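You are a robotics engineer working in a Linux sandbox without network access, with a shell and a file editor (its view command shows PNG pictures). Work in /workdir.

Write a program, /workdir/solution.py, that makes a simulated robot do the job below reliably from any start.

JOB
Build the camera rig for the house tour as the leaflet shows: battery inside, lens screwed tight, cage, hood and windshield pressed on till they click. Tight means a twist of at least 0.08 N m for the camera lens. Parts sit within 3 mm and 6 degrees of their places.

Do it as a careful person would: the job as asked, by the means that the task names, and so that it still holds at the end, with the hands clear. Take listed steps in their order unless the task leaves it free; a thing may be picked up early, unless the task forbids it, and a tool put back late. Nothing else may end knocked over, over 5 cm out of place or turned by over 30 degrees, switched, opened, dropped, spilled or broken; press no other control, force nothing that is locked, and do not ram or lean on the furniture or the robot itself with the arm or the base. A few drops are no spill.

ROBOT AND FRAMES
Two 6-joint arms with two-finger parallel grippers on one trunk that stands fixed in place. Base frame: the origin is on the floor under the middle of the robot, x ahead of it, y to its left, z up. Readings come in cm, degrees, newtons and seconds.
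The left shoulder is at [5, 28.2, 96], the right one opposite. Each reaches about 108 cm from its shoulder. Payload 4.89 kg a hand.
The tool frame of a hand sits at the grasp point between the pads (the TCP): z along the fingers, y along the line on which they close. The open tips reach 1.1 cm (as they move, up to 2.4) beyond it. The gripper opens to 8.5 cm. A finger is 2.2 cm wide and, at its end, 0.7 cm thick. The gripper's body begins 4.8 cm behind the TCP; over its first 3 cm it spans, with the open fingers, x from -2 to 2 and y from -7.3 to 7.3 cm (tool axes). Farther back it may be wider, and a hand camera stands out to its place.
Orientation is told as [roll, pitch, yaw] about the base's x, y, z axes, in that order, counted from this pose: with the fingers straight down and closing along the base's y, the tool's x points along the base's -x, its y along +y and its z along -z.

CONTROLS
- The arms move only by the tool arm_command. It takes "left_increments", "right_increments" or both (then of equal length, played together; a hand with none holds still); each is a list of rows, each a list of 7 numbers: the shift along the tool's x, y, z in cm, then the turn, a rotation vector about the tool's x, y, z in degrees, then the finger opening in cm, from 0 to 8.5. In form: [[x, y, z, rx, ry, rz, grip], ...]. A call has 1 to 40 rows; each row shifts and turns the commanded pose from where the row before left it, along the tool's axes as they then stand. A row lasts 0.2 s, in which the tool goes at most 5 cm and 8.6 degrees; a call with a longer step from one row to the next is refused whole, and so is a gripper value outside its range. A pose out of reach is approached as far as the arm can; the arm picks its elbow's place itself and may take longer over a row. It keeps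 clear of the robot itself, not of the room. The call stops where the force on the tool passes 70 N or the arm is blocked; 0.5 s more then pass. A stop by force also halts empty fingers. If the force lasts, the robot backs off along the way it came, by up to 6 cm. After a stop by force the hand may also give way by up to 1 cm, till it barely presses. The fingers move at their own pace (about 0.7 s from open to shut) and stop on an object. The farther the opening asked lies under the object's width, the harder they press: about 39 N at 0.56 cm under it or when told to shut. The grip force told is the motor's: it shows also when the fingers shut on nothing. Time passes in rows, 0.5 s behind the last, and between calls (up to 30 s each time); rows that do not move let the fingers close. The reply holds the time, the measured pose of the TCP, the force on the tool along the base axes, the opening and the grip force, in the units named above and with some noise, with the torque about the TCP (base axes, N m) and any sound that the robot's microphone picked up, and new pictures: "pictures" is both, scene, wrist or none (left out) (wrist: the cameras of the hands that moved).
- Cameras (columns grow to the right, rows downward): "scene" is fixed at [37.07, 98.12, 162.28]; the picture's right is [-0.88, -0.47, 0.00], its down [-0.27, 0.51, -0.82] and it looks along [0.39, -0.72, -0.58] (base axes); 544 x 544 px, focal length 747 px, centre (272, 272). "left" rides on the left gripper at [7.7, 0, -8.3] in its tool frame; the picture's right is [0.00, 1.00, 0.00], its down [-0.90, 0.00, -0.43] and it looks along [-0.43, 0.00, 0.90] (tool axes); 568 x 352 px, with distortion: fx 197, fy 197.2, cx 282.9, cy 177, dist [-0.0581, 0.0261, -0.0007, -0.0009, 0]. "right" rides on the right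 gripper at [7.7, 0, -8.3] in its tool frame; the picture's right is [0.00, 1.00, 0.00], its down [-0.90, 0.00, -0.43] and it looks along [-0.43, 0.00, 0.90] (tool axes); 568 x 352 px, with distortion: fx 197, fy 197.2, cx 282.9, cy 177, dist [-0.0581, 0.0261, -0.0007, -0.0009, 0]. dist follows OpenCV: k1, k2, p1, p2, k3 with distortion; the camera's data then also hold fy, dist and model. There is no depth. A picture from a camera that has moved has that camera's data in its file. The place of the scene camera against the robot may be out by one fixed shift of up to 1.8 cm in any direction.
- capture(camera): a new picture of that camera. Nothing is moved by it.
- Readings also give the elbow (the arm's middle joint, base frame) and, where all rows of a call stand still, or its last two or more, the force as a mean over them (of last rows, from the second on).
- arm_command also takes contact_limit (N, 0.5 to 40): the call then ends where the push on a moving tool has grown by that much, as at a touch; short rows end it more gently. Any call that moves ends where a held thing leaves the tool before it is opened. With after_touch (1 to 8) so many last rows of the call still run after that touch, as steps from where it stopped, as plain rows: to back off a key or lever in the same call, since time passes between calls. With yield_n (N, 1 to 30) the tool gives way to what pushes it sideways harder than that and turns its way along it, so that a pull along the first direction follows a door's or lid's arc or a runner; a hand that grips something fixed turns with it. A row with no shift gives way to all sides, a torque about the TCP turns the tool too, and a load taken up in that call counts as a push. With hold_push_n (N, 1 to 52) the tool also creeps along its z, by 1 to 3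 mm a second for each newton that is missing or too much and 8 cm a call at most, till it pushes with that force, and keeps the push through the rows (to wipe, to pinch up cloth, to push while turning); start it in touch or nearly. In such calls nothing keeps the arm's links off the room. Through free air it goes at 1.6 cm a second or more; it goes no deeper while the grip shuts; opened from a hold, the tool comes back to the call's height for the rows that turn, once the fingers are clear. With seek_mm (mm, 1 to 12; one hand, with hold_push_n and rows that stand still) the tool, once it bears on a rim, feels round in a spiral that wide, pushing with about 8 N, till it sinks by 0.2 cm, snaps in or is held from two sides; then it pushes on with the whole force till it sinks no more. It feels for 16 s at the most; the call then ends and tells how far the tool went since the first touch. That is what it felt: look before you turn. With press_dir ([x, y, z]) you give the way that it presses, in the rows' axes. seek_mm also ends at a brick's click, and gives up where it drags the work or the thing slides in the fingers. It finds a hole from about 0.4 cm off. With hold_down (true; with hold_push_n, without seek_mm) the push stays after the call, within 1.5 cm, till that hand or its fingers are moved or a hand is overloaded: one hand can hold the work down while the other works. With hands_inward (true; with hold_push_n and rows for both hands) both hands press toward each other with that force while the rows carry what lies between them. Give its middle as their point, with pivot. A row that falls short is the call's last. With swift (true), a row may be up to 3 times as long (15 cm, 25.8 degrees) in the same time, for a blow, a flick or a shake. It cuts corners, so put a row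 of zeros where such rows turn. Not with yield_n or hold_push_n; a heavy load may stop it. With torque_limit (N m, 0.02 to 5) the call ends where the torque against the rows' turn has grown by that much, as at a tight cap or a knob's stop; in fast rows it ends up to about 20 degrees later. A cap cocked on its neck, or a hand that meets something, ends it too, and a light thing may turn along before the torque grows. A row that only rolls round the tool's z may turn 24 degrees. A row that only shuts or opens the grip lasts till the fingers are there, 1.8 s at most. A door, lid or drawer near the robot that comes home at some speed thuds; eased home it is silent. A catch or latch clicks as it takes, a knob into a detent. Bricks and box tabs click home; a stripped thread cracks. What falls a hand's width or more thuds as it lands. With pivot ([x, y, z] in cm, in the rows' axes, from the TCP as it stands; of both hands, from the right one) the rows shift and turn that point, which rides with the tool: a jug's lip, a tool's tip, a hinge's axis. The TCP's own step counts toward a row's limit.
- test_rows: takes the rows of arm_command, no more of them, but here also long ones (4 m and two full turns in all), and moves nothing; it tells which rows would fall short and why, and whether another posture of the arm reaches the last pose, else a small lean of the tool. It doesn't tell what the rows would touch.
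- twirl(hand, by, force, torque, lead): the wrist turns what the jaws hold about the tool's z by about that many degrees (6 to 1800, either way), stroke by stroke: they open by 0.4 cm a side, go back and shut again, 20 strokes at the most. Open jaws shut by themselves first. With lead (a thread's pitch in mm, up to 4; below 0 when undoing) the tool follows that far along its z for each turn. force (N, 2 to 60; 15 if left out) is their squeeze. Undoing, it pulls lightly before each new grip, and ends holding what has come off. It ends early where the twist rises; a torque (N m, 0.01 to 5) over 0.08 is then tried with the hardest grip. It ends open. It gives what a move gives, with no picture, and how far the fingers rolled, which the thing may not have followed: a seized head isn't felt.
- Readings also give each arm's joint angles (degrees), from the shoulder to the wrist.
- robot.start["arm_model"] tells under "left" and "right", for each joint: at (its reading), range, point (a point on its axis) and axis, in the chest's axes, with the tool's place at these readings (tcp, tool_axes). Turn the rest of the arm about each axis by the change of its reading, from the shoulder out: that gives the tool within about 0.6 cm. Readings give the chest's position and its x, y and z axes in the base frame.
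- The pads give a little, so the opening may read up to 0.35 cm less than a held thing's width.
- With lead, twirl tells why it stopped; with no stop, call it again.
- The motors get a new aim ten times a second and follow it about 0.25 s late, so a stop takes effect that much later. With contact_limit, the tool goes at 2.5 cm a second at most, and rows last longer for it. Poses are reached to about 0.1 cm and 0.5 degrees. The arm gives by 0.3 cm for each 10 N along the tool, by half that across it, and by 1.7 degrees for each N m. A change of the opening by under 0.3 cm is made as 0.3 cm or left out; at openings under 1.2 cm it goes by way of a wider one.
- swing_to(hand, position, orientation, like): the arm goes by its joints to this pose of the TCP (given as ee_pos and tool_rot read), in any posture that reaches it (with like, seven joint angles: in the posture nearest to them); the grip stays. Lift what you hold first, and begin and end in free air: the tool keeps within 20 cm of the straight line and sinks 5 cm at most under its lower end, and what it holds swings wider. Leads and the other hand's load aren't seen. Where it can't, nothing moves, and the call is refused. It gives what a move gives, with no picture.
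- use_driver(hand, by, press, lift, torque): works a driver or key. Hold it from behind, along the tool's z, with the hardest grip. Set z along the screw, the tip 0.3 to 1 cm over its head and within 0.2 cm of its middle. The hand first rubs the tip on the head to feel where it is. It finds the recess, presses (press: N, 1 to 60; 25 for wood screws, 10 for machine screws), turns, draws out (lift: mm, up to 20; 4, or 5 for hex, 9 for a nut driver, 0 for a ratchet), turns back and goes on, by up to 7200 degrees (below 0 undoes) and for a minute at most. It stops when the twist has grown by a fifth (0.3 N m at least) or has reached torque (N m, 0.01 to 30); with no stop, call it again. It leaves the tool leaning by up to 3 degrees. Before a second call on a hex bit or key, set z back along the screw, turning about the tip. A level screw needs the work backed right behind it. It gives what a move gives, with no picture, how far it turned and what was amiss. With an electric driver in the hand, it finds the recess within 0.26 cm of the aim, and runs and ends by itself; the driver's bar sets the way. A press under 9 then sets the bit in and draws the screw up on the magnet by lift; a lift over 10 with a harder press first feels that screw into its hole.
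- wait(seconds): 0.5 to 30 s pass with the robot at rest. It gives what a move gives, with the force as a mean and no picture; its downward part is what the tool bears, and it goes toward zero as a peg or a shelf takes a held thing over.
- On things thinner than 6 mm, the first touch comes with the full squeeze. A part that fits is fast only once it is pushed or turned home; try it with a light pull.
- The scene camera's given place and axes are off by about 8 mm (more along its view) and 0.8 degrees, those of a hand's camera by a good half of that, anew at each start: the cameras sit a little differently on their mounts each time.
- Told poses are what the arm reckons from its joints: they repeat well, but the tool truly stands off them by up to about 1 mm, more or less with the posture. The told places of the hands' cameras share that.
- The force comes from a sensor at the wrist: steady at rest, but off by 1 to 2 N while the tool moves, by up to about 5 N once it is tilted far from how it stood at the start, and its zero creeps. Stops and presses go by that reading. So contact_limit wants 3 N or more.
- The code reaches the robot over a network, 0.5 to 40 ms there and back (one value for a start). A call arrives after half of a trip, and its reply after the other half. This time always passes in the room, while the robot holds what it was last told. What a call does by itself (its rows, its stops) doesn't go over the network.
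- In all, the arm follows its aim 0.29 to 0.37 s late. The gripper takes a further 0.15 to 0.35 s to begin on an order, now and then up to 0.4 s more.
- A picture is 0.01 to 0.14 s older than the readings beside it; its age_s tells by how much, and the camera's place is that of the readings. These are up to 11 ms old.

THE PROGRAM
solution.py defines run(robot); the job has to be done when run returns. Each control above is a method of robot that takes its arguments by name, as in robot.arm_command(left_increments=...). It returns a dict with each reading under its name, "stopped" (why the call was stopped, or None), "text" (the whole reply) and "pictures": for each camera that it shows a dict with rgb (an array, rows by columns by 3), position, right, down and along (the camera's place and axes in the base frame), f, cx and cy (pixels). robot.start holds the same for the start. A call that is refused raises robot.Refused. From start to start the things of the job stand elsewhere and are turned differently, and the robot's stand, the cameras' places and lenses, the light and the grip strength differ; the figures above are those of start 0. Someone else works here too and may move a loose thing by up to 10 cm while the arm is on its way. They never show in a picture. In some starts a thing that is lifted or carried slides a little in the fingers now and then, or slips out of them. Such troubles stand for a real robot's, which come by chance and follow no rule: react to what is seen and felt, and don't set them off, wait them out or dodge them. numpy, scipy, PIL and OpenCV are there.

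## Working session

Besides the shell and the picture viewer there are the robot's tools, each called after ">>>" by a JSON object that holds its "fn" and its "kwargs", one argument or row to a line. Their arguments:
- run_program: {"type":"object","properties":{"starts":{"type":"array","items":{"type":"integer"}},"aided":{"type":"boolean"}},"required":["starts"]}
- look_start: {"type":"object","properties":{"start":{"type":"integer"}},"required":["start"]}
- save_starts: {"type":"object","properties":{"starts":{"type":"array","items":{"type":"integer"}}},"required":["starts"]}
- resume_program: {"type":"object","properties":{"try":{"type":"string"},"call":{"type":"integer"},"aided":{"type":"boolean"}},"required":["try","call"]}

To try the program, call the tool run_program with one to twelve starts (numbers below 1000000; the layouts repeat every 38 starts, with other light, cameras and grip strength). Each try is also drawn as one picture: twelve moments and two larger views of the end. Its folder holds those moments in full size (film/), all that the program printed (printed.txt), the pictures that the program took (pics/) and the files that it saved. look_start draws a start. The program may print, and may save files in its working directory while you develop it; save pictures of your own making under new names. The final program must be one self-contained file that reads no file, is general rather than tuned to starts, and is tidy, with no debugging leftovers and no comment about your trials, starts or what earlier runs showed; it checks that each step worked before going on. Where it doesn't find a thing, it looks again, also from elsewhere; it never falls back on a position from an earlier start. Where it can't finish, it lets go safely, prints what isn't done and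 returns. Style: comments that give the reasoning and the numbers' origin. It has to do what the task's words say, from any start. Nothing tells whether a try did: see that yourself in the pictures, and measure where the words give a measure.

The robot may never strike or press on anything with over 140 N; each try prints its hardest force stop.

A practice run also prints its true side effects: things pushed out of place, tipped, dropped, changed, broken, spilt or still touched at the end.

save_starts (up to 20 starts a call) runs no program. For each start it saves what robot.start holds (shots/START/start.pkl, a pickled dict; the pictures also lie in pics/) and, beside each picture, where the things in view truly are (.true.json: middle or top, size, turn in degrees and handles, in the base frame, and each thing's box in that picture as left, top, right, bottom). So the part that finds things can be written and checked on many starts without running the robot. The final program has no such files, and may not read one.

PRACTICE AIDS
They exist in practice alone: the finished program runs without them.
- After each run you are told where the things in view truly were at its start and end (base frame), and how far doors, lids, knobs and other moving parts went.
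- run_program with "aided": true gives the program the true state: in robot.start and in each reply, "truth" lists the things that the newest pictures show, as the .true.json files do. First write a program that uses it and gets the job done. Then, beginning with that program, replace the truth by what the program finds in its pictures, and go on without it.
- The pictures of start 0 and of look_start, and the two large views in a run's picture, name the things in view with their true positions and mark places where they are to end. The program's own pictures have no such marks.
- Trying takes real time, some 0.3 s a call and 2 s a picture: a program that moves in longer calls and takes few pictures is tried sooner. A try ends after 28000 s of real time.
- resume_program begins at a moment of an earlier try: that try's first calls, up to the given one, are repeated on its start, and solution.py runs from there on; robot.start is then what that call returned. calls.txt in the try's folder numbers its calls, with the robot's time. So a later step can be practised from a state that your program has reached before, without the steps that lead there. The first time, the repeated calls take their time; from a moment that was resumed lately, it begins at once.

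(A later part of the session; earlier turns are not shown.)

```bash
cd /workdir; cat src/k_*.py 
```

```text
# ----------------------------------------------------------------------------------------------
# The bench: what is known about the table, and how it is kept up to date by looking
# ----------------------------------------------------------------------------------------------

# The left hand's survey (the right one's is mirrored): the camera's place, the spot that it
# looks at, and the way of the picture's long side. Every spot in reach is seen from three sides.
SURVEY = [((58, 44, 102), (80, 38, 75), Y), ((58, 12, 102), (80, 20, 75), Y),
          ((70, 20, 104), (79, 0, 75), X), ((80, 6, 102), (83, 24, 75), X),
          ((76, 28, 102), (92, 28, 75), Y), ((88, 32, 104), (83, 30, 75), X),
          ((80, 58, 102), (82, 38, 75), X)]
PARKED = (52, 52, 104)
BACK = 7.0          # how far the open hand comes in and leaves straight along its fingers
HOVER = 3.0         # how far over the table, or short of a rim, a carried part stops for a look
# Before anything is seen: the table with parts of up to 11 cm, and where the leaflet may stand.
UNSEEN = crate((58, 150), 200, (0, 85)) + crate((96, 150), 200, (0, 33)).at(
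    shift(96, 0, TABLE_TOP) @ turn(Y, 29) @ shift(-96, 0, 0))
# The ways in which a part may slide between the pads, the near ones and the far ones: its swings
# about the tool's y, small moves round each, and by how much better they must fit to be believed.
SLIDES = [(swings, np.array([(x, 0, z, 0, a, 0) for x in cm for z in cm for a in degrees]), doubt)
          for swings, cm, degrees, doubt in (
              ([0], np.linspace(-2, 2, 33), range(-27, 28, 3), 0.04),
              (range(-80, 81, 20), np.linspace(-5, 5, 51), range(-8, 9, 4), 0.08))]
# The ways in which the rig may skid on the table.
SKIDS = np.array([(x, y, 0, 0, 0, a) for x in np.linspace(-2.4, 2.4, 33)
                  for y in np.linspace(-2.4, 2.4, 33) for a in range(-9, 10, 3)])


def aims(place, target, rolls=np.arange(0, 360, 15)):
    """Poses of the TCP that put the camera at a place, with the target clear above the fingers."""
    facing = frame(place, np.subtract(target, place), Y)[..., None, :, :]
    return facing @ turn(Z, rolls) @ turn(X, -12) @ inv(CAMERA_MOUNT)


def label_vote(battery, views):
    """Above 0 if the battery's pale print lies 3.4 to 4.8 cm up its broad faces, as it does when
    the battery is the right way round."""
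    x, z = np.meshgrid(np.linspace(-0.7, 0.7, 8), np.linspace(0.8, 5.4, 24))
    printed = np.where((z > 3.3) & (z < 4.9), 1.0, 0) - ((z > 2.5) & (z < 3.3) | (z > 4.9))
    pattern = (printed - printed[::-1])[:, 0]
    pattern -= np.polyval(np.polyfit(z[:, 0], pattern, 1), z[:, 0])     # blind to shading
    vote = 0
    for view, side in itertools.product(views, (1, -1)):
        points = apply(battery.pose, np.dstack([x, 0 * x + side * 0.9, z]))
        eye, pixels = view.pose[:3, 3], view.project(points).astype(np.float32)
        facing = side * unit(eye - battery.middle) @ battery.pose[:3, 1]
        hidden = np.isfinite(view.robot_bulk.cast(eye, unit(points - eye).reshape(-1, 3)))
        if facing > 0.3 and view.eye.inside(pixels).all() and not hidden.any():
            red = cv2.remap(view.image, pixels, None, cv2.INTER_LINEAR)[..., 0]
            vote += facing * np.log(red + 0.05).mean(1) @ pattern
    return vote


def hole_vote(windshield, views):
    """Above 0 if its open end, and not its dome, shows a spot that is darker than all around it.
    It may lie 4 mm off the model's axis. Less light falls into a level hole than an upright one."""
    telling = 0.38 - 0.2 * abs(windshield.pose[2, 2])       # as a logarithm of the brightness
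    circle = turn(Z, range(0, 360, 20))[:, :3, 0]
    offsets = np.array(list(itertools.product((-0.4, -0.2, 0, 0.2, 0.4), repeat=3)))[:, None]
    vote = 0
    for view, (side, z) in itertools.product(views, ((-1, 0), (1, 5.5))):
        points = apply(windshield.pose, np.vstack([0.35 * circle, 1.2 * circle]) + z * Z + offsets)
        eye, pixels = view.pose[:3, 3], view.project(points).astype(np.float32)
        rays = points[len(points) // 2] - eye
        facing = -side * unit(rays[0]) @ windshield.pose[:3, 2]
        hidden = view.robot_bulk.cast(eye, unit(rays)) < np.linalg.norm(rays, axis=1)
        if facing > 0.4 and view.eye.inside(pixels).all() and not hidden.any():
            red = np.log(cv2.remap(view.image, pixels, None, cv2.INTER_LINEAR)[..., 0] + 0.05)
            darker = (np.percentile(red[:, 18:], 25, axis=1) - np.median(red[:, :18], axis=1)).max()
            vote -= side * min(darker - telling, telling) * facing / np.linalg.norm(rays[0])
    return vote


class Bench:
    def __init__(self, robot):
        self.hands = [Hand(robot, "left"), Hand(robot, "right")]
        squarely = range(-45, 46, 15)
        self.table, self.leaflet = Thing("table", yaws=[0]), Thing("leaflet", yaws=squarely)
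        self.boards = [Thing("left board", yaws=squarely), Thing("right board", yaws=squarely)]
        self.parts = make_parts()
        self.tripod, self.battery, self.cage, self.camera, self.lens, self.hood = self.parts[:6]
        self.surveys = 0

    @property
    def scene(self):
        things = [self.table, self.leaflet, *self.boards, *self.parts]
        return [thing for thing in things if thing.pose is not None]

    @property
    def edge(self):
        """The x of the table's front edge."""
        return self.table.middle[0] + self.table.shape.low[0]

    @property
    def rig(self):
        return [self.tripod] + [part for part in self.parts[1:] if part.on]

    @property
    def loads(self):
        return [hand.load for hand in self.hands]

    def other(self, hand):
        return self.hands[hand is self.hands[0]]

    def clutter(self, *without):
        """The bulk of all but the arms. Loose parts are the least certain, and the easiest upset."""
        total = UNSEEN if self.table.pose is None else NOTHING
        for thing in self.scene:
            if thing not in without:
                known = thing in (self.table, *self.boards, *self.rig)
                total += thing.bulk.grown(0 if known else 0.3).at(thing.pose)
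        return total

    def travel(self, hand, goals):
        hand.travel(goals, self.clutter(hand.load) + self.other(hand).bulk())

    def park(self, hand):
        """Out of the other arm's way. A load is kept low and over the table."""
        goal = pose(PARKED * hand.mirror, FINGERS_DOWN)
        if hand.load:
            places = np.array([(x, y, z) for z in (88, 94, 100) for y in (50, 40) for x in (72, 64)])
            goals = pose(places * hand.mirror, np.array([hand.T[:3, :3], FINGERS_DOWN])[:, None])
            goals = goals.reshape(-1, 4, 4)
            goal = goals[hand.room(goals, hand.laden, self.clutter(hand.load)).argmax()]
        if gap(hand.T, goal)[0] > 1:
            self.travel(hand, goal)

    # Looking

    def look(self, hand):
        pads = hand.T @ turn(Z, [0, 180]) @ shift(0, hand.width / 2, fingertip(hand.width))
        bulk = sum(((finger_bulk(h.width) + palm_bulk(h.width)).at(h.T) for h in self.hands), NOTHING)
        other = self.other(hand)
        return View(hand.picture(), hand.eye, bulk + arm_bulk(other.kin, other.q), pads)

    def look_round(self, hand, stations):
        """A view from each station, or from higher up where there is no room for the hand."""
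        views = []
        self.park(self.other(hand))
        hand.jaws(8.5)
        for place, target, wide in stations:
            poses = aims(place + np.outer([0, 4, 8, 12], Z), target).reshape(-1, 4, 4)
            obstacles = self.clutter() + self.other(hand).bulk()
            cost = (np.abs(hand.kin.inverse(poses) - hand.q).max(1) / 300
                    - np.abs(poses[:, :3, 1] @ wide) + np.repeat([0, 0.4, 0.8, 1.2], 24))
            free = np.flatnonzero(hand.room(poses, hand_bulk(8.5), obstacles) > 1)
            if len(free):
                self.travel(hand, poses[free[cost[free].argsort()[:10]]])
                views.append(self.look(hand))
        return views

    def survey(self):
        """Views of the whole table from the empty hands, from other places each time."""
        offset = np.random.default_rng(self.surveys).normal(0, 3 * (self.surveys > 0), (7, 3))
        self.surveys += 1
        views = []
        for hand in self.hands:
            if not hand.load:
                views += self.look_round(hand, [
                    (place * hand.mirror + aside * [1, 1, 0], target * hand.mirror, wide)
                    for (place, target, wide), aside in zip(SURVEY, offset)])
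        return views

    def ground(self, thing):
        """The cells of the FIELD on which the thing may be found."""
        points = np.dstack([FIELD, np.full(FIELD.shape[:2], TABLE_TOP)])
        where = (np.abs(FIELD - self.table.middle[:2]) < self.table.shape.high[:2] - 1).all(-1)
        if thing in self.boards:
            where &= (FIELD[..., 1] > self.table.middle[1]) == (thing is self.boards[0])
        if thing is not self.leaflet:       # neither under the leaflet nor behind it
            x, y, _ = np.moveaxis(apply(inv(self.leaflet.pose), points), -1, 0)
            where &= (x < 0) | (np.abs(y) > 22)
        return where

    def find(self, thing, views):
        """Searches the views. A find has edges where the model has them: a share of 0.7 or more
        is usual, while shadows and print that are taken for a part stay under 0.5."""
        where, finds = self.ground(thing), []
        # A part that has slipped may also have come to lie on the cage or on the camera.
        shelves = [level for part, level in ((self.cage, 12.2), (self.camera, 17.8)) if part.on]
        for level in [0, 0, 0, *shelves]:
            if level:
                where = np.linalg.norm(FIELD - self.tripod.pose[:2, 3], axis=-1) < 10
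            gain, support = search(thing, views, self.scene, where, level)
            finds.append((support * (gain > 0.5), thing.pose))
            if finds[-1][0] > 0.6:
                break
            where = where & (np.linalg.norm(FIELD - thing.middle[:2], axis=-1) > 7)
        support, thing.pose = max(finds, key=lambda find: find[0])
        thing.doubted = False
        thing.views = [view for view in views if view.eye.inside(view.project(thing.middle))]
        # These two have nearly the same outline either way round.
        vote = {"battery": label_vote, "windshield": hole_vote}.get(thing.name)
        if vote and vote(thing, thing.views) < 0:
            thing.pose = thing.upended
            fit(thing.views, [loose(thing)], self.scene)
        return support

    def first_survey(self):
        """Finds the large things, fits the cameras' true seats to them, then finds the parts."""
        views = self.survey()
        for hand in self.hands:
            get_used_to(hand.eye, [view for view in views if view.eye is hand.eye])
        find_table(self.table, views)
        for thing in (self.leaflet, *self.boards, self.tripod):
            self.find(thing, views)
        support = fit(views, [standing([thing]) for thing in self.scene], self.scene,
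                      (5, 4, 3, 2, 1.5, 1, 1, 0.8, 0.8), calibrate=True)
        if min(support.values()) < 0.5:
            for thing in self.scene:
                thing.pose = None
            raise Trouble("the table, its boards and the tripod are not seen clearly")
        self.find_parts(self.parts[1:], views)

    def find_parts(self, parts, views):
        """Large ones first, since each find helps to explain the pictures for the next."""
        for part in parts:
            part.pose = None
        for part in sorted(parts, key=lambda part: -part.shape.faces[2].mean()):
            if self.find(part, views) < 0.5:
                part.pose = None

    def evidence(self, thing, views):
        """The mean gain of the thing's colours in the views, and how many views' worth is seen."""
        backdrops = [Backdrop(view, [t for t in self.scene if t is not thing]) for view in views]
        _, gain, seen = weigh(thing.shape, thing.pose[None], backdrops, 200)
        return gain[0], seen[0]

    def doubt(self, part):
        """Calls for a new survey, unless the last one has found the part where it was thought to
        be: glare on a glossy face misleads one view, and would do so again."""
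        if not part.doubted:
            part.doubted = True
            raise Trouble(f"the {part.name} seems no longer to be where it was")

    def check_for_moves(self, view):
        """A loose part in plain view must be where it was."""
        for part in self.parts:
            if part.pose is not None and not part.on and part not in self.loads:
                if np.linalg.norm(part.middle - view.pose[:3, 3]) < 35:
                    gain, seen = self.evidence(part, [view])
                    if gain < 0 and seen > 0.7:
                        self.doubt(part)

    def confirm(self, part, view):
        """Refines a lying part's pose with a close view, which has the last word on its place."""
        self.check_for_moves(view)
        part.views.append(view)
        if len(part.views) > 1:
            fit(part.views, [loose(part) if part.ups else standing([part])], self.scene)
        # Only a close view tells which end of a fallen filter has the cut corners.
        unsure = part.name == "filter" and abs(part.pose[2, 1]) > 0.7 and not part.approaches
        before, fits = part.pose, []
        for part.pose in [before, part.upended] if unsure else [before]:
            sliding = Freedom([part], pose(part.middle), [1, 1, 0.002, 0.02, 0.02, 5])
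            support = fit([view], [sliding], self.scene, (5, 4, 3, 2, 1.5, 1, 0.8), 0.001)
            fits.append((support[part], part.pose))
        support, part.pose = max(fits, key=lambda result: result[0])
        if support < 0.4:
            part.pose = before
            self.doubt(part)
        # The filter jams in its slot if it is gripped 1.5 degrees askew; the board shows the way.
        slot = part.like(self.boards[1].pose @ FILTER_SLOT, part.pose)
        if part.name == "filter" and np.less(gap(part.pose, slot), (1, 20)).all():
            part.pose = pose(part.pose[:3, 3], slot[:3, :3])
        part.approaches += 1

    def take_stock(self):
        """A new survey, after which every thing is either seen where it is or counted as lost."""
        if self.table.pose is None:
            return self.first_survey()
        views = self.survey()

        def stays(thing, freedom):
            return (fit(views, [freedom], self.scene)[thing] > 0.5
                    and self.evidence(thing, views)[0] > 0.3)

        for thing in (self.leaflet, *self.boards):
            if not stays(thing, standing([thing])):
                self.find(thing, views)
        moved = self.tripod not in self.loads and not stays(self.tripod, standing(self.rig))
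        if moved:
            self.find_rig(views)
        if self.tripod.on:
            views += self.inspect()
        if moved and len(self.rig) == 1:        # its place has to be judged anew
            self.tripod.on = False
        lying = [part for part in self.parts[1:] if not part.on and part not in self.loads]
        for part in lying:
            part.views = [view for view in views + part.views[-1:] * part.lodged
                          if part.pose is not None and view.eye.inside(view.project(part.middle))]
        # A part that was reached for twice in vain may have been misread.
        self.find_parts([part for part in lying if part.pose is None or not (
            part.lodged or part.approaches < 2 and stays(part, loose(part)))], views)

    def inspect(self):
        """Looks at the rig from four sides and checks each seat, that of a missing part too."""
        centre = apply(self.tripod.pose, 14 * Z)
        views = [view for hand in self.hands if not hand.load for view in self.look_round(hand, [
            (centre + offset * hand.mirror, centre, Y) for offset in ((-15, 13, 11), (3, 19, 13))])]
        self.follow_rig(views)
        for part in self.parts[1:]:
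            if part not in self.loads and (part.on or part.pose is None or part.lodged):
                self.check_seat(part, views)
        return views

    def find_rig(self, views):
        """The tripod's legs look alike, so what it carries helps to tell how it is turned."""
        carried = {part: inv(self.tripod.pose) @ part.pose for part in self.rig}
        for part in carried:
            part.pose = None
        self.find(self.tripod, views)
        finds = []
        for T in self.tripod.pose @ turn(Z, [0, 120, 240]):
            for part, offset in carried.items():
                part.pose = T @ offset
            support = fit(views, [standing(self.rig)], self.scene)
            finds.append((np.mean(list(support.values())), support[self.tripod], self.tripod.pose))
        _, support, T = max(finds, key=lambda find: find[0])
        for part, offset in carried.items():
            part.pose = T @ offset
        self.tripod.views = views
        if support < 0.5:
            raise Trouble("the tripod is not seen standing")

    def follow_rig(self, views):
        """The light rig skids at a touch. Fits it as a whole, with each finished part on its seat;
        if its edges are not found nearby, it is searched for."""
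        for part in self.rig[1:]:
            if part.fast:
                part.pose = part.home
        before = {part: part.pose for part in self.rig}

        def fitted(move, sigmas):
            for part, T in before.items():
                part.pose = move @ T
            shares = np.array(list(fit(views, [standing(self.rig)], self.scene, sigmas).values()))
            return (shares.sum() / max((shares > 0).sum(), 1),      # a hidden part has no say
                    self.tripod.pose @ inv(before[self.tripod]))

        support, move = fitted(np.eye(4), (6, 5, 4, 3, 2, 1.5))
        if support < 0.6:
            moves = before[self.tripod] @ small_move(SKIDS) @ inv(before[self.tripod])
            for part, T in before.items():
                part.pose = T
            scores = sum(weigh_edges(part, moves @ T, views, self.scene) for part, T in before.items())
            if fitted(moves[scores.argmax()], (3, 2.5, 2, 1.5))[0] < support:
                fitted(move, (1.5,))

    def check_seat(self, part, views):
        """Looks for the part on its seat and along its way there. It is on if it sits within the
        job's 3 mm and 6 degrees, or is yet to be pressed home. A hidden part stays as it was,
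        and so does one that has clicked or is screwed on."""
        if part.host.pose is None or not part.host.on:
            part.on = False
            return
        if part.fast and part.fastens:
            part.on, part.pose = True, part.home
            return
        before, part.pose = part.pose, part.host.pose @ part.seat
        part.pose = part.pose if before is None else part.like(part.pose, before)
        if self.evidence(part, views)[1] < 0.15:
            part.pose = before
            return
        tried = part.pose @ pose(np.outer(np.arange(0, part.rim + 0.5, 0.1), part.way))
        clearest = tried[weigh_edges(part, tried, views, self.scene).argmax()]
        rest, results = [other for other in self.rig if other is not part], []
        # A looser fit always finds a few more edges, which the seated one is given credit for.
        for part.pose, play, credit in ((tried[0], 0.02, 0.08), (clearest, 0.3, 0)):
            support = fit(views, [standing(rest), loose(part, play, 10 * play)], self.scene)[part]
            gain = self.evidence(part, views)[0]
            results.append((support + credit + 0.2 * min(gain, 0.5), support > 0.4 and gain > -0.2,
                            part.pose))
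        _, seen, part.pose = max(results, key=lambda result: result[0])
        allowed = part.rim if part.fastens else 0
        nearest = part.home @ pose(np.clip(part.height, 0, allowed) * part.way)
        distance, angle = gap(*np.array([part.pose, nearest]) @ pose(part.shape.middle))
        part.on = seen and distance < 0.3 and angle < 6 and part is not self.hood
        part.fast = part.on and not part.fastens
        part.pose, part.views = nearest if part.on else part.pose if seen else None, views

    def likely_slides(self, hand, views, before, swings, slides):
        """The poses, 2.5 mm or more apart, to which the held part seems most likely to have slid."""
        part, pivot = hand.load, pose(apply(before, hand.load.shape.middle), hand.T[:3, :3])
        moves, tried, scores = pivot @ small_move(slides) @ inv(pivot), [], []
        for part.pose in pivot @ turn(Y, swings) @ inv(pivot) @ before:
            pinched = part.bulk.at(inv(hand.T) @ moves @ part.pose).clearance(finger_bulk(0), 0) < 0
            tried.append(moves[pinched] @ part.pose)
            scores.append(weigh_edges(part, tried[-1], views, self.scene))
        tried, scores = np.concatenate(tried), np.concatenate(scores)
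        tried = tried[np.argsort(-scores)[:np.sum(scores > 0.8 * scores.max())]]
        corners, kept = part.shape.hull[::len(part.shape.hull) // 8], []
        while len(tried) and len(kept) < 5:
            kept.append(tried[0])
            tried = tried[np.abs(apply(tried - tried[0], corners)).max((1, 2)) > 0.25]
        return kept

    def measure_load(self, hand, views, freedoms=()):
        """Fits the held part together with the other freedoms. The pads keep it in their plane,
        but within that it may have slid by more than a fit from its old pose would find."""
        part, before, shape = hand.load, hand.load.pose, hand.load.shape
        if part.squeeze:
            part.shape = Squashed(shape, hand.grasp[:3, 1], min(hand.width / 3.32, 1))
        play = 0.1 if len(views) > 1 else 0.002     # one view cannot tell depth

        def fitted(start, others=(), sigmas=(2, 1.7, 1.4, 1.2, 1, 0.8)):
            part.pose = start
            between = Freedom([part], pose(part.middle, hand.T[:3, :3]),
                              [0.5, play, 0.5, 10 * play, 10, 10 * play])
            return fit(views, [between, *others], self.scene, sigmas)

        support = fitted(before, freedoms, (3, 2.5, 2, 1.7, 1.4, 1.2, 1, 0.8, 0.8))
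        merit, best = support[part], part.pose
        for swings, slides, doubt in SLIDES:
            for start in self.likely_slides(hand, views, before, swings, slides):
                found = fitted(start)[part]
                if found - doubt > merit:
                    merit, support[part], best = found - doubt, found, part.pose
            if support[part] > 0.72:
                break
        part.pose, part.shape, hand.grasp = best, shape, inv(best) @ hand.T
        return support

    def rig_freedoms(self, host):
        """The rig slides easily, and the host may sit a little loosely on it."""
        play = Freedom([host], pose(host.middle), [0.1, 0.1, 0.1, 0.1, 0.1, 2])
        return [standing(self.rig), play]

    def viewpoints(self, hand, part, target):
        """Poses from which the free hand sees the held part meet its seat, the best first: near,
        unhidden, from a little above, and across the line of sight of the hand that holds it."""
        worker = self.other(hand)
        at_rim = target @ pose(part.rim * part.way)
        spot = apply(at_rim, part.shape.middle - part.way * np.ptp(part.shape.hull @ part.way) / 2)
        path = target @ pose(np.outer([0, part.rim + HOVER], part.way)) @ worker.grasp
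        path = np.concatenate([path, path[:1] @ shift(z=-BACK)])
        sweep = hand_bulk(worker.width + 1.4).at(path) + arm_bulk(worker.kin, worker.kin.inverse(path))
        sweep = sum((Bulk(poses, sweep.halves, sweep.radii) for poses in sweep.poses), NOTHING)
        ways = DIRECTIONS[(DIRECTIONS[:, 2] > 0.15) & (DIRECTIONS[:, 2] < 0.8)]
        places = np.vstack([spot + distance * ways for distance in (14, 19)])
        points = apply(at_rim, part.shape.points[::len(part.shape.points) // 40])
        hiders = [thing for thing in self.rig if thing is not part.host]
        own_line = unit(spot - (at_rim @ worker.grasp @ CAMERA_MOUNT)[:3, 3])
        merit = []
        for place in places:
            depth, _ = first_hit(place, unit(points - place),
                                 hand_bulk(worker.width).at(at_rim @ worker.grasp), hiders)
            shown = np.mean(depth > np.linalg.norm(points - place, axis=1))
            across = np.linalg.norm(np.cross(unit(spot - place), own_line))
            backed = min(0.5 - unit(spot - place)[2], 1)        # by the table rather than the wall
            merit.append(shown * across * backed * np.linalg.norm(spot - place) ** -0.5)
        poses = aims(places, spot, np.arange(0, 360, 30))
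        merit = np.array(merit)[:, None] * (1 - 0.15 * np.abs(poses[..., 2, 1]))
        poses, merit = poses.reshape(-1, 4, 4), merit.ravel()
        merit /= 1 + hand.strain(hand.kin.inverse(poses))
        merit[hand.room(poses, hand_bulk(hand.width), self.clutter() + sweep) < 1.9] = 0
        if merit.max() == 0:
            raise Trouble(f"there is no place from which to watch the {part.name}")
        best = merit.reshape(len(places), -1).argmax(1) + np.arange(len(places)) * 12
        best = best[np.argsort(-merit[best])[:15]]
        return poses[best[merit[best] > 0]]
```

```bash
cd /workdir; cat src/l_*.py 
```

```text
# ----------------------------------------------------------------------------------------------
# Planning: where the rig is built, and by which grasps and resting places a part gets onto it
# ----------------------------------------------------------------------------------------------

# While lens and hood go on, the other hand holds the camera from above, across its sides. Its own
# camera then stands out in front and sees the mount.
HOLD = frame((0, 1.6, 1.6), -Y, Z)
REGRASP = 2.0       # the cost of setting a part down on the way, on the scale of the grasps' costs
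CATCH = 90          # degrees that the lens is turned in one grip, for its thread to catch


def will_do(part, grasps):
    """Which grasps will do for mounting. The lens is turned about the hand's axis, and the
    fingertips must pass the tray's wall. The foam is led only if it is held near its mouth."""
    if part.name == "lens":
        aside = (grasps[..., :2, 3] * grasps[..., :2, 0]).sum(-1)   # the jaws centre the other way
        return ((angle_between(grasps[..., :3, 2], -Z) < 4) & (np.abs(aside) < 0.3)
                & (grasps[..., 2, 3] - fingertip(3.3) > 0.55))
    return finger_bulk(2.5).at(grasps).reach(-Z) > (-3.0 if part.squeeze else -np.inf)


class Planner(Bench):
    def rig_place(self):
        """Between the boards, facing the robot and near the table's edge, since the wrist of the
        level hand that screws the lens on hangs low; not over the parts that are picked up later."""
        xs, ys, yaws = np.meshgrid(self.edge + np.arange(9, 24), np.arange(-14, 17.0), np.arange(-105, -59, 15))
        poses = pose(np.stack([xs, ys, 0 * xs + TABLE_TOP], -1)) @ turn(Z, yaws)
        poses = np.concatenate([poses.reshape(-1, 4, 4), [self.tripod.pose]])
        x, y, _ = poses[:, :3, 3].T
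        yaw = angle_about(Z, X, poses[:, :3, 0])
        later = sum((part.bulk.at(part.pose) for part in self.parts[5:] if part.pose is not None), NOTHING)
        feet = self.tripod.bulk.at(poses).clearance(self.clutter(self.table, self.tripod))
        shade = crate(19, (-6, 2), (0, 22)).at(poses).clearance(later, 8)
        screwing = poses @ self.cage.seat @ self.camera.seat @ self.lens.seat @ shift(z=3) @ turn(X, 180)
        rolling = drum(10.5, (-14.5, -8.5))     # the hand's camera, as the hand rolls
        level = np.array([hand.room(screwing, rolling, self.clutter(*self.parts[:5]))
                          for hand in self.hands])
        cost = (((x - 77) / 8) ** 2 + (y / 12) ** 2 + (wrap(yaw + 85) / 20) ** 2
                + (8 - shade) ** 2 / 25 + 2 * (2 - feet) ** 2
                + (2 - np.maximum(level, -1) + 3 * (level < 0.6)).sum(0))
        cost[:-1] += 0.5 + 100 * (feet[:-1] < 0.3)      # a move has to be worth it
        return poses[cost.argmin()]

    def ground_under(self, spot):
        """The height of the table, or of a board or its socket, at this spot."""
        eye = np.r_[spot[:2], TABLE_TOP + 3]
        return eye[2] - self.clutter(self.leaflet, *self.parts).cast(eye, -Z[None])[0]

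    def openness(self, part, places):
        """How far these places on the table are from all that stands up, to 13 cm."""
        return crate(0, 0, (2, 20)).at(pose(places)).clearance(
            self.clutter(part, self.table, *self.boards), 13)

    def rests(self, part):
        """Yields spot by spot, the near and roomy first, the poses that the part could be set in."""
        xs, ys, zs = np.meshgrid(np.arange(62, 90, 1.5), np.arange(-50, 51, 1.5), (TABLE_TOP, BOARD_TOP))
        places = np.stack([xs, ys, zs], -1).reshape(-1, 3)
        radius = part.shape.radius + 0.3
        borne = np.zeros(len(places), bool)
        for thing, margin in ((self.table, radius + 3), *((board, radius) for board in self.boards)):
            local = apply(inv(thing.pose), places)
            borne |= ((np.abs(local[:, :2]) < thing.shape.high[:2] - margin).all(1)
                      & (np.abs(local[:, 2] - 0.8 * (thing in self.boards)) < 0.4))
        places = places[borne]
        places = places[drum(radius, (0.3, 12)).at(pose(places)).clearance(self.clutter(part)) > 0.1]
        merit = self.openness(part, places) - 0.12 * np.linalg.norm(places - part.middle, axis=1)
        stances = part.stances
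        if part.name == "filter":       # too thin to stand
            stances = stances[np.abs(stances[:, 2, 1]) > 0.9]
        if part is self.camera:         # not on its button, nor on its mount
            stances = stances[(stances[:, 2, 1] > -0.5) & (stances[:, 2, 2] > -0.5)]
        stances = stances[::2]
        stances = pose(-apply(stances, part.shape.middle[None])[:, 0] * [1, 1, 0]) @ stances
        stances[:, 2, 3] += 0.3 * (part.name == "filter") - lowest(part.shape, stances)
        while merit.max(initial=-np.inf) > -np.inf:
            best = places[merit.argmax()]
            yield pose(best) @ stances
            merit[np.linalg.norm(places - best, axis=1) < 10] = -np.inf

    def access(self, hand, part, grip, T, wanted, seated):
        """For each wanted grasp: the cost of gripping or letting go while the part is at T (infinite
        where it cannot be done), and which of the part's equal poses there is best for it."""
        places = T @ part.symmetries
        poses = places[:, None] @ grip.poses
        obstacles = self.clutter(part)
        lift = (part.rim + HOVER) * (T[:3, :3] @ part.way) if seated else HOVER * Z
        lean = angle_between(poses[..., :3, 2], -Z) / 90
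        cost = np.where(wanted & (lean < 1.07), 0.8 * lean ** 2, np.inf)
        if seated:
            cost[:, ~will_do(part, grip.poses)] = np.inf
        if seated and part in (self.lens, self.hood):
            obstacles += hand_bulk(7).at(self.camera.pose @ HOLD @ shift(z=-2))
            askew = angle_between(grip.poses[:, :3, 2], -Z)
            cost += np.abs(poses[..., 2, 0]) + askew / 20       # the two cameras see crosswise
            if part is self.lens:
                cost += hand.strain(hand.kin.inverse(poses @ turn(Z, CATCH))).reshape(cost.shape)
        cost += hand.strain(hand.kin.inverse(poses)).reshape(cost.shape)
        for moved, more in ((poses, NOTHING), (poses @ shift(z=-BACK / 2), NOTHING),
                            (poses @ shift(z=-BACK), part.bulk.at(T)),
                            (pose(lift / 2) @ poses, NOTHING), (pose(lift) @ poses, NOTHING)):
            open_ = np.isfinite(cost)
            gaps = hand.room(moved[open_], grip.bulk, obstacles + more)
            cost[open_] += np.where(gaps > 0.1, 0.12 / np.maximum(gaps, 0.1) - 0.06, np.inf)
        return cost.min(0), places[cost.argmin(0)]

    def rest_for(self, hand):
        """Where the held part is best set down just as it is held; a little over the ground, if the
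        fingers reach past it."""
        grip = Grip(hand.width, hand.grasp[None], np.zeros(1))
        for spare in (0, 0.7, 1.4):
            for rests in itertools.islice(self.rests(hand.load), 12):
                found = [self.access(hand, hand.load, grip, T, True, False)
                         for T in shift(z=spare) @ rests]
                cost, places = min(found, key=lambda result: result[0][0])
                if np.isfinite(cost[0]):
                    return places[0]
        raise Trouble(f"there is no place to set the {hand.load.name} down")

    def plan(self, part, goal):
        """The first leg of the cheapest way to bring the part to the goal: the hand, its Grip, the
        TCP's pose for picking up, the pose to take the part to, and whether that is the goal.
        None if there is no way from where the part is."""
        options = [(hand, grip) for hand in self.hands for grip in part.grips]
        options += [(hand, Grip(hand.width, hand.grasp[None], np.zeros(1)))
                    for hand in self.hands if hand.load is part]
        grasps = [(hand, grip, G) for hand, grip in options for G in grip.poses]
        holds = np.concatenate([grip.costs for _, grip in options])
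        every, held = np.isfinite(holds), part in self.loads

        def access(T, wanted, seated=False):
            masks = np.split(wanted, np.cumsum([len(grip.poses) for _, grip in options]))
            results = [self.access(hand, part, grip, T, mask, seated)
                       for (hand, grip), mask in zip(options, masks)]
            return [np.concatenate(column) for column in zip(*results)]

        if held:
            here, starts = np.r_[holds[:-1] + np.inf, 0], [part.pose] * len(holds)
        else:
            here, starts = access(part.pose, every, part.lodged)
        there, ends = access(goal, every, part is not self.tripod)
        if part.slack:
            short = pose(part.slack * part.way)
            cost, places = access(goal @ short, np.isinf(there), True)
            ends = np.where(np.isinf(there)[:, None, None], places @ inv(short), ends)
            there = np.minimum(there, cost + 1)
        if np.isinf(there).all():
            raise Trouble(f"no hand gets to the place of the {part.name}")
        to_go, costs, places, wobble = there, [], [], []
        for spot, rests in enumerate(self.rests(part) if np.isfinite(here).any() else ()):
            # A part that is in hand goes on as it is if it can; a dear way does if it has to.
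            if (here + holds + to_go).min() < (20 if held and spot == 0 else 6 if spot < 4 else 99):
                break
            for T in rests:
                cost, place = access(T, every)
                costs.append(cost)
                places.append(place)
                wobble.append(0.3 * (apply(T, part.shape.middle)[2] - TABLE_TOP))
            to_go = there
            for _ in range(3):      # Bellman-Ford, for ways with up to three new grasps
                via = costs + ((costs + holds + to_go).min(1) + REGRASP + wobble)[:, None]
                to_go = np.minimum(there, via.min(0))
        total = here + holds + to_go
        best = total.argmin()
        if np.isinf(total[best]):
            return None
        (hand, grip, G), final = grasps[best], there[best] <= to_go[best]
        end = ends[best] if final else places[via[:, best].argmin()][best]
        return hand, grip, starts[best] @ G, end, final

    def touch(self, spot, leans, stops):
        """The hand, and its pose, that best put the shut fingertips on a spot from above, or None.
        It needs room at each of the stops: pairs of an offset and of the obstacles there."""
        poses = (turn(Z, range(0, 360, 45))[:, None, None] @ turn(X, leans)[:, None]
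                 @ turn(Z, range(0, 360, 90)) @ pose(axes=FINGERS_DOWN)).reshape(-1, 4, 4)
        tips = apply(turn(Z, [0, 180]) @ shift(z=fingertip(0)), PAD_SHAPE.hull).reshape(-1, 3)
        tips = apply(poses, tips)
        low = tips[..., 2:] < tips[..., 2:].min(1, keepdims=True) + 0.05
        poses = pose(spot - (tips * low).sum(1) / low.sum(1)) @ poses
        stroke, best = unit(stops[-1][0] * [1, 1, 0]), (None, np.inf)
        for hand in self.hands:
            distance, angle = gap(hand.T, poses)
            cost = (poses[:, 2, 2] + hand.strain(hand.kin.inverse(poses)) + angle / 2000 + distance / 100
                    + np.abs(poses[:, :3, 0] @ stroke) / 3)     # the fingers' backs push squarely
            for offset, obstacles in stops:
                open_ = np.flatnonzero(np.isfinite(cost))
                gaps = hand.room(pose(offset) @ poses[open_], hand_bulk(0), obstacles)
                cost[open_[gaps < 0.25]] = np.inf
            if cost.min() < best[1]:
                best = (hand, poses[cost.argmin()]), cost.min()
        return best[0]

    def plan_shove(self, part):
        """The hand, its pose on the ground behind the part, and its stroke; None if there is none."""
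        circle = turn(Z, range(0, 360, 20))[:, :3, 0]
        moves = np.vstack([length * circle for length in (3, 5, 7)])
        others, everything = self.clutter(part), self.clutter()
        level = BOARD_TOP if lowest(part.shape, part.pose) > BOARD_TOP - 0.35 else TABLE_TOP
        # Things that are as near as the pictures err count as touched, not as in the way.
        gaps = np.array([part.bulk.at(pose(share * moves + 0.4 * Z) @ part.pose).clearance(others)
                         for share in np.linspace(0, 1, 6)])
        places = np.c_[(part.middle + moves)[:, :2], np.full(len(moves), level)]
        free = (gaps.min(0) > min(gaps[0, 0], 0) - 0.15) & (places[:, 0] > self.edge + 6)
        round_it = crate(0, 0, (0.5, 2)).at(pose(places[:, None] + (part.shape.radius + 1) * circle))
        merit = (self.openness(part, places) - 0.3 * np.maximum(places[:, 0] - 85, 0)
                 + 20 * (round_it.clearance(others) > 0).reshape(len(moves), -1).mean(1))
        for place in part.shoved_from:
            merit += np.minimum(np.linalg.norm((places - place)[:, :2], axis=1), 8)
        for move in moves[free][np.argsort(-merit[free])]:
            way = unit(move)
            spot = part.middle - way * (part.bulk.at(part.pose).reach(-way) + way @ part.middle + 2)
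            spot[2] = max(level, self.ground_under(spot))
            stroke = move + 1.3 * way
            stops = [(0.4 * Z, everything), (HOVER * Z, everything), (stroke + HOVER * Z, others)]
            stops += [(share * stroke + 0.4 * Z, others) for share in (0.25, 0.5, 0.75, 1)]
            found = spot[2] < BOARD_TOP + 0.1 and self.touch(spot, (0, 25, 45, 65), stops)
            if found:
                return *found, stroke
        return None
```

```bash
cd /workdir; cat src/m_*.py; cat tmp/ed.py 
```

```text
# ----------------------------------------------------------------------------------------------
# The job
# ----------------------------------------------------------------------------------------------

# The sockets have 0.6 mm of play to each side, about as much as sight and arm err. If a part
# lands on the rim, these offsets are tried in turn.
NUDGES = [(0, 0)] * 2 + [(radius * np.cos(a), radius * np.sin(a))
                         for radius, start in ((0.09, 0), (0.16, 30), (0.22, 0))
                         for a in np.radians(start + np.array([0, 180, 60, 240, 120, 300]))]


class Job(Planner):
    @property
    def snaps(self):
        return sum(hand.snaps for hand in self.hands)

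    # Picking up and putting down

    def pick(self, hand, part, grip, T):
        """Returns empty-handed if a close look calls for another plan."""
        self.park(self.other(hand))
        hand.jaws(grip.opening)
        self.travel(hand, T @ shift(z=-BACK))
        before = part.pose
        self.confirm(part, self.look(hand))
        goal = part.like(part.pose, before) @ inv(before) @ T
        distance, angle = gap(goal, T)
        if distance > 0.5 or angle > 4:
            return
        if grip.flush and angle_between(goal[:3, 2], -Z) < 5:       # lying flat, but for the fit's error
            goal = frame(goal[:3, 3], -Z, goal[:3, 0])
        lift = (part.rim + 1) * (part.pose[:3, :3] @ part.way) if part.lodged else HOVER * Z
        heaviest = hand.borne + part.weight + 1.7       # a board or the rig adds 3 N or more
        self.close_on(hand, part, goal, grip)
        hand.take(part)
        gripped = hand.aim
        if hand.line(pose(lift) @ gripped, 0.7, contact_limit=15) or hand.borne > heaviest:
            hand.line(gripped, 0.3, contact_limit=8)
            self.let_go(hand)
            raise Trouble(f"the {part.name} is caught on something")

    def close_on(self, hand, part, T, grip):
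        hand.settle(T @ shift(z=1.5 - BACK))
        hand.line(T @ shift(z=-0.6), 0.5, contact_limit=6)
        hand.line(T, 0.2, contact_limit=6)
        if gap(hand.T, T)[0] < 0.3:
            if grip.flush:      # the tips feel the table, then slide along it step by step
                hand.line(T @ shift(z=1.0), 0.1, contact_limit=3.5)
                tips = hand.aim @ shift(z=fingertip(hand.width))
                for hand.opening in grip.width + np.array([0.8, 0.4, 0.1, -0.2]):
                    hand.rows(np.array([tips @ shift(z=-fingertip(hand.opening))] * 2))
            hand.jaws(grip.shut)
            # The pads give by up to 0.35 cm, and foam by more.
            if not hand.empty and -0.45 - part.squeeze < hand.width - grip.width < 0.25:
                return
        self.withdraw(hand, grip.opening)
        raise Trouble(f"the fingers did not close on the {part.name} as they should")

    def withdraw(self, hand, opening):
        hand.jaws(min(opening, 8.5))
        path = hand.aim @ pose(np.outer(np.arange(1, BACK + 1), -Z))
        hand.follow(path[np.isfinite(hand.strain(hand.kin.inverse(path)))], contact_limit=8)

    def let_go(self, hand):
        part, hand.load = hand.load, None
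        self.withdraw(hand, hand.width + (2.2 if part.squeeze else 1.4))       # foam springs back

    def put_down(self, hand, part, T):
        """Returns with the part still in hand if it has slid too far for this place."""
        self.park(self.other(hand))
        self.travel(hand, shift(z=HOVER) @ T @ hand.grasp)
        view = self.look(hand)
        self.check_for_moves(view)
        self.measure_load(hand, [view])
        if not self.has_room(hand, shift(z=0.1) @ T @ hand.grasp):
            return
        hand.settle(shift(z=0.7) @ T @ hand.grasp)
        hand.line(shift(z=-0.8) @ T @ hand.grasp, 0.12, contact_limit=3.5)
        if part.pose[2, 3] > T[2, 3] + 0.4:
            hand.line(shift(z=HOVER) @ hand.aim)
            raise Trouble(f"something is in the way of setting the {part.name} down")
        self.let_go(hand)
        part.pose = shift(z=self.ground_under(apply(T, part.shape.middle)) - lowest(part.shape, T)) @ T
        part.views = [self.look(hand)]

    def has_room(self, hand, T):
        return hand.room(T[None], hand_bulk(hand.width), self.clutter(hand.load))[0] > 0

    # Mounting

    def measure(self, hand):
        """Both cameras' view of the held part and of the rig that it is to go on."""
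        part = hand.load
        views = [self.look(h) for h in self.hands]
        self.follow_rig(views)
        support = self.measure_load(hand, views, self.rig_freedoms(part.host))
        if support[part] < 0.4 or support[part.host] < 0.4:
            raise Trouble(f"the {part.name} and the {part.host.name} are not seen as they should be")

    def mount(self, hand, part, T):
        """Returns with the part still in hand if it has slid too far to go on."""
        helper, seat = self.other(hand), inv(part.host.pose) @ T

        def over_seat(height, nudge=(0, 0)):
            aside = frame((0, 0, 0), part.way, X)[:3, :2] @ nudge
            return part.host.pose @ seat @ pose(height * part.way + aside) @ hand.grasp

        self.park(helper)
        self.travel(hand, over_seat(part.rim + HOVER))
        try:
            if part in (self.lens, self.hood):
                steady = Grip(5.6, HOLD[None], np.zeros(1))
                helper.jaws(steady.opening)
                self.travel(helper, self.camera.pose @ HOLD @ shift(z=-BACK))
                self.measure(hand)
                self.close_on(helper, self.camera, self.camera.pose @ HOLD, steady)
            else:
                helper.jaws(8.5)
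                self.travel(helper, self.viewpoints(helper, part, T))
                self.measure(hand)
            self.insert(hand, part, over_seat)
        finally:
            try:
                if hand.load and (part.on or self.back_out(hand, part.rim + HOVER)):
                    self.let_go(hand)
            finally:
                if helper.opening == 0:
                    self.withdraw(helper, 7.0)
        if not hand.load:
            views = [self.look(h) for h in self.hands]
            self.follow_rig(views)
            self.check_seat(part, views)
            if not part.on:
                raise Trouble(f"the {part.name} does not sit as it should")

    def back_out(self, hand, height):
        """Draws the held part back to this height over its seat; tells if it sticks."""
        part = hand.load
        way = part.home[:3, :3] @ part.way
        return hand.line(pose(max(height - part.height, 0) * way) @ hand.aim, 0.3, contact_limit=12)

    def insert(self, hand, part, over_seat):
        """Feels the held part into its socket and fastens it."""
        # The rig rocks under about 10 N on an end of the cage.
        feel = 10 if part in (self.battery, self.cage, self.camera) else 7
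        height = part.rim + 0.4
        for nudge in NUDGES:
            if not will_do(part, hand.grasp):
                return
            deepest, deep_enough = -0.5, 0.5
            if not self.has_room(hand, over_seat(0.25)):
                if not (part.slack and self.has_room(hand, over_seat(part.slack))):
                    return
                deepest, deep_enough = part.slack, part.slack + 0.4
            hand.settle(over_seat(height))
            self.measure(hand)
            hand.settle(over_seat(height, nudge))
            if part.squeeze:
                self.ease_on(hand, part)
            else:
                snaps = self.snaps
                hand.line(over_seat(deepest, nudge), 0.13, contact_limit=feel)
                if part.height < deep_enough and part is self.lens:
                    self.screw(hand)
                elif part.height < deep_enough:
                    part.fast = not part.push or self.snaps > snaps or self.push(hand, part)
                    part.on = part.fast or part is self.cage        # the hood would fall off
            if part.on:
                return
            # A part that is well in only eases off, to be centred anew.
            height = part.height + 0.3 if part.height < part.rim - 0.6 else part.rim + 0.4
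            self.back_out(hand, height)
        raise Trouble(f"the {part.name} does not go on")

    def ease_on(self, hand, part):
        """Squeezed foam does not go over the microphone, and it drops out of jaws that ease their
        grip. So it is stood on the tip first, and led down as the jaws give way step by step."""
        at_rim = shift(z=part.rim - part.height) @ hand.aim
        hand.line(shift(z=-0.8) @ at_rim, 0.1, contact_limit=3)
        for opening, depth in ((2.8, 0.15), (3.26, 0.9)):
            hand.jaws(max(opening, hand.width + 0.34))      # a smaller step goes by way of a wide one
            hand.line(shift(z=-depth) @ hand.aim, 0.1, contact_limit=3)
        self.check_seat(part, [self.look(h) for h in self.hands])
        part.on = part.on and part.height < part.rim - 0.7
        if not part.on:     # it has stayed on the tip, while the jaws slid down it
            hand.line(at_rim, 0.3)
            hand.jaws(part.squeeze)

    def push(self, hand, part, slack=0.8):
        """Pushes ever harder till the part clicks; slowly, so as to overshoot by 3 N at most."""
        snaps, way = self.snaps, part.home[:3, :3] @ part.way
        goal = pose(-(slack + part.push / 10) * way) @ hand.aim
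        for force in part.push * np.array([1, 1.3, 1.65]):
            if not hand.line(goal, 0.06, contact_limit=float(force)):
                hand.line(hand.T)       # eases off, as the arm does by itself after a stop
            if self.snaps > snaps:
                return True
        return False

    def screw(self, hand):
        """Turns the lens till it is tight, once a light pull has shown that its thread has caught."""
        start = hand.aim
        hand.rows(start @ turn(Z, np.linspace(0, CATCH, 10)[1:]), hold_push_n=5)
        if not hand.line(hand.aim @ shift(z=-0.7), 0.08, contact_limit=4):
            return hand.settle(start @ shift(z=-0.7))
        self.lens.on = True
        hand.rows(np.array([hand.aim] * 4), hold_push_n=4)
        for _ in range(6):      # the thread is three turns of 1 mm; 0.08 N m are asked for
            hand.twirl(by=360, force=20, torque=0.15, lead=1)
            self.lens.fast = "torque asked for" in hand.text
            if self.lens.fast:
                return
        raise Trouble("the lens does not get tight")

    def press(self, part):
        """Presses the cage (in its tray) or the windshield home with the shut fingertips."""
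        before = part.pose
        found = self.touch(apply(before, (3.4 if part is self.cage else 5.7) * Z), (0, 15),
                           [(height * Z, self.clutter()) for height in (HOVER, 0.9)])
        if not found:
            raise Trouble(f"there is no room to press the {part.name}")
        hand, T = found
        self.park(self.other(hand))
        hand.jaws(min(hand.opening, 4.5))       # open enough to look past the fingers
        self.travel(hand, shift(z=HOVER + 1) @ T)
        self.follow_rig([self.look(hand)])
        hand.jaws(0)
        T = part.pose @ inv(before) @ T
        hand.settle(shift(z=0.6) @ T)
        part.fast = self.push(hand, part, 1.0 + part.height)
        hand.line(shift(z=HOVER) @ T, 0.5)
        if not part.fast:
            raise Trouble(f"the {part.name} does not click")

    def shove(self, part):
        """Pushes a part that cannot be gripped into the open, with the shut fingertips."""
        found, part.approaches = self.plan_shove(part), 0
        if not found:
            raise Trouble(f"no grasp brings the {part.name} to its place")
        hand, T, stroke = found
        self.park(self.other(hand))
        hand.jaws(0)
        self.travel(hand, shift(z=HOVER) @ T)
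        felt = hand.line(shift(z=-0.3) @ T, 0.13, contact_limit=3.5)
        if not felt or hand.aim[2, 3] < T[2, 3] + 0.4:
            hand.line(shift(z=0.08) @ (hand.aim if felt else T))
            hand.line(pose(stroke) @ hand.aim, 0.4, contact_limit=8)
        hand.line(pose(HOVER * Z - 0.1 * stroke) @ hand.aim, 0.7, contact_limit=8)
        part.shoved_from.append(part.middle)
        part.pose = None
        raise Trouble(f"the {part.name} had to be shoved into the open")

    # The whole

    def advance(self, part):
        """One move toward having the part in its place."""
        if part.pose is None:
            raise Trouble(f"the {part.name} is not found")
        if part is self.tripod and part not in self.loads:
            part.seat = self.rig_place()
            if np.allclose(part.seat, part.pose):
                part.on = part.fast = True
                return
        goal = part.host.pose @ part.seat if part.host else part.seat
        busy = any(load not in (None, part) for load in self.loads)
        leg = None if part.on or busy else self.plan(part, goal)
        for hand in self.hands:
            if hand.load and (hand.load is not part or not (leg or busy)):
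                return self.put_down(hand, hand.load, self.rest_for(hand))
        if part.on:
            if part is self.lens:
                raise Trouble("the lens is on but not tight")
            return self.press(part)
        if not part.lodged and (not leg or part.approaches > 3):
            return self.shove(part)
        if not leg:
            raise Trouble(f"no grasp brings the {part.name} to its place")
        hand, grip, T, end, final = leg
        if hand.load is not part:
            self.pick(hand, part, grip, T)
        elif final and part.host:
            self.mount(hand, part, end)
        else:
            self.put_down(hand, part, end)
            part.on = part.fast = final and not hand.load

    def undone(self):
        return [part for part in self.parts if not (part.on and part.fast)]

    def clear(self, hand):
        """Lays down whatever the hand still holds, and takes the hand away."""
        if hand.load:
            self.put_down(hand, hand.load, self.rest_for(hand))
        self.park(hand)


def run(robot):
    job, troubles, informed = Job(robot), 0, False
    for _ in range(100):        # a part takes two moves, and two more for each change of grasp
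        try:
            if not informed:
                job.take_stock()
                informed = True
            if job.undone():
                job.advance(job.undone()[0])
            if not job.undone():
                job.inspect()
                if not job.undone():
                    break
                raise Trouble(f"the {job.undone()[0].name} does not sit as it should")
        except Exception as why:        # a refused call or a failed fit must not strand the arms
            troubles, informed = troubles + 1, False
            if troubles > 12:
                print(f"Giving up, since {why}.")
                break
            print(f"Looking again, since {why}.")
    for hand in job.hands:
        try:
            job.clear(hand)
        except Exception as why:
            print(f"The {hand.side} hand stays where it is, since {why}.")
    print("Not done: " + ", ".join(part.name for part in job.undone()) if job.undone() else "Done.")
def sub(f,a,b,n=1):
    f=[x for x in __import__('glob').glob('/workdir/src/'+f+'_*.py')][0] if len(f)==1 else f
    s=open(f).read(); assert s.count(a)>=1,(f,a); assert n==0 or s.count(a)==1,('many',f,a); s=s.replace(a,b); open(f,'w').write(s)
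```

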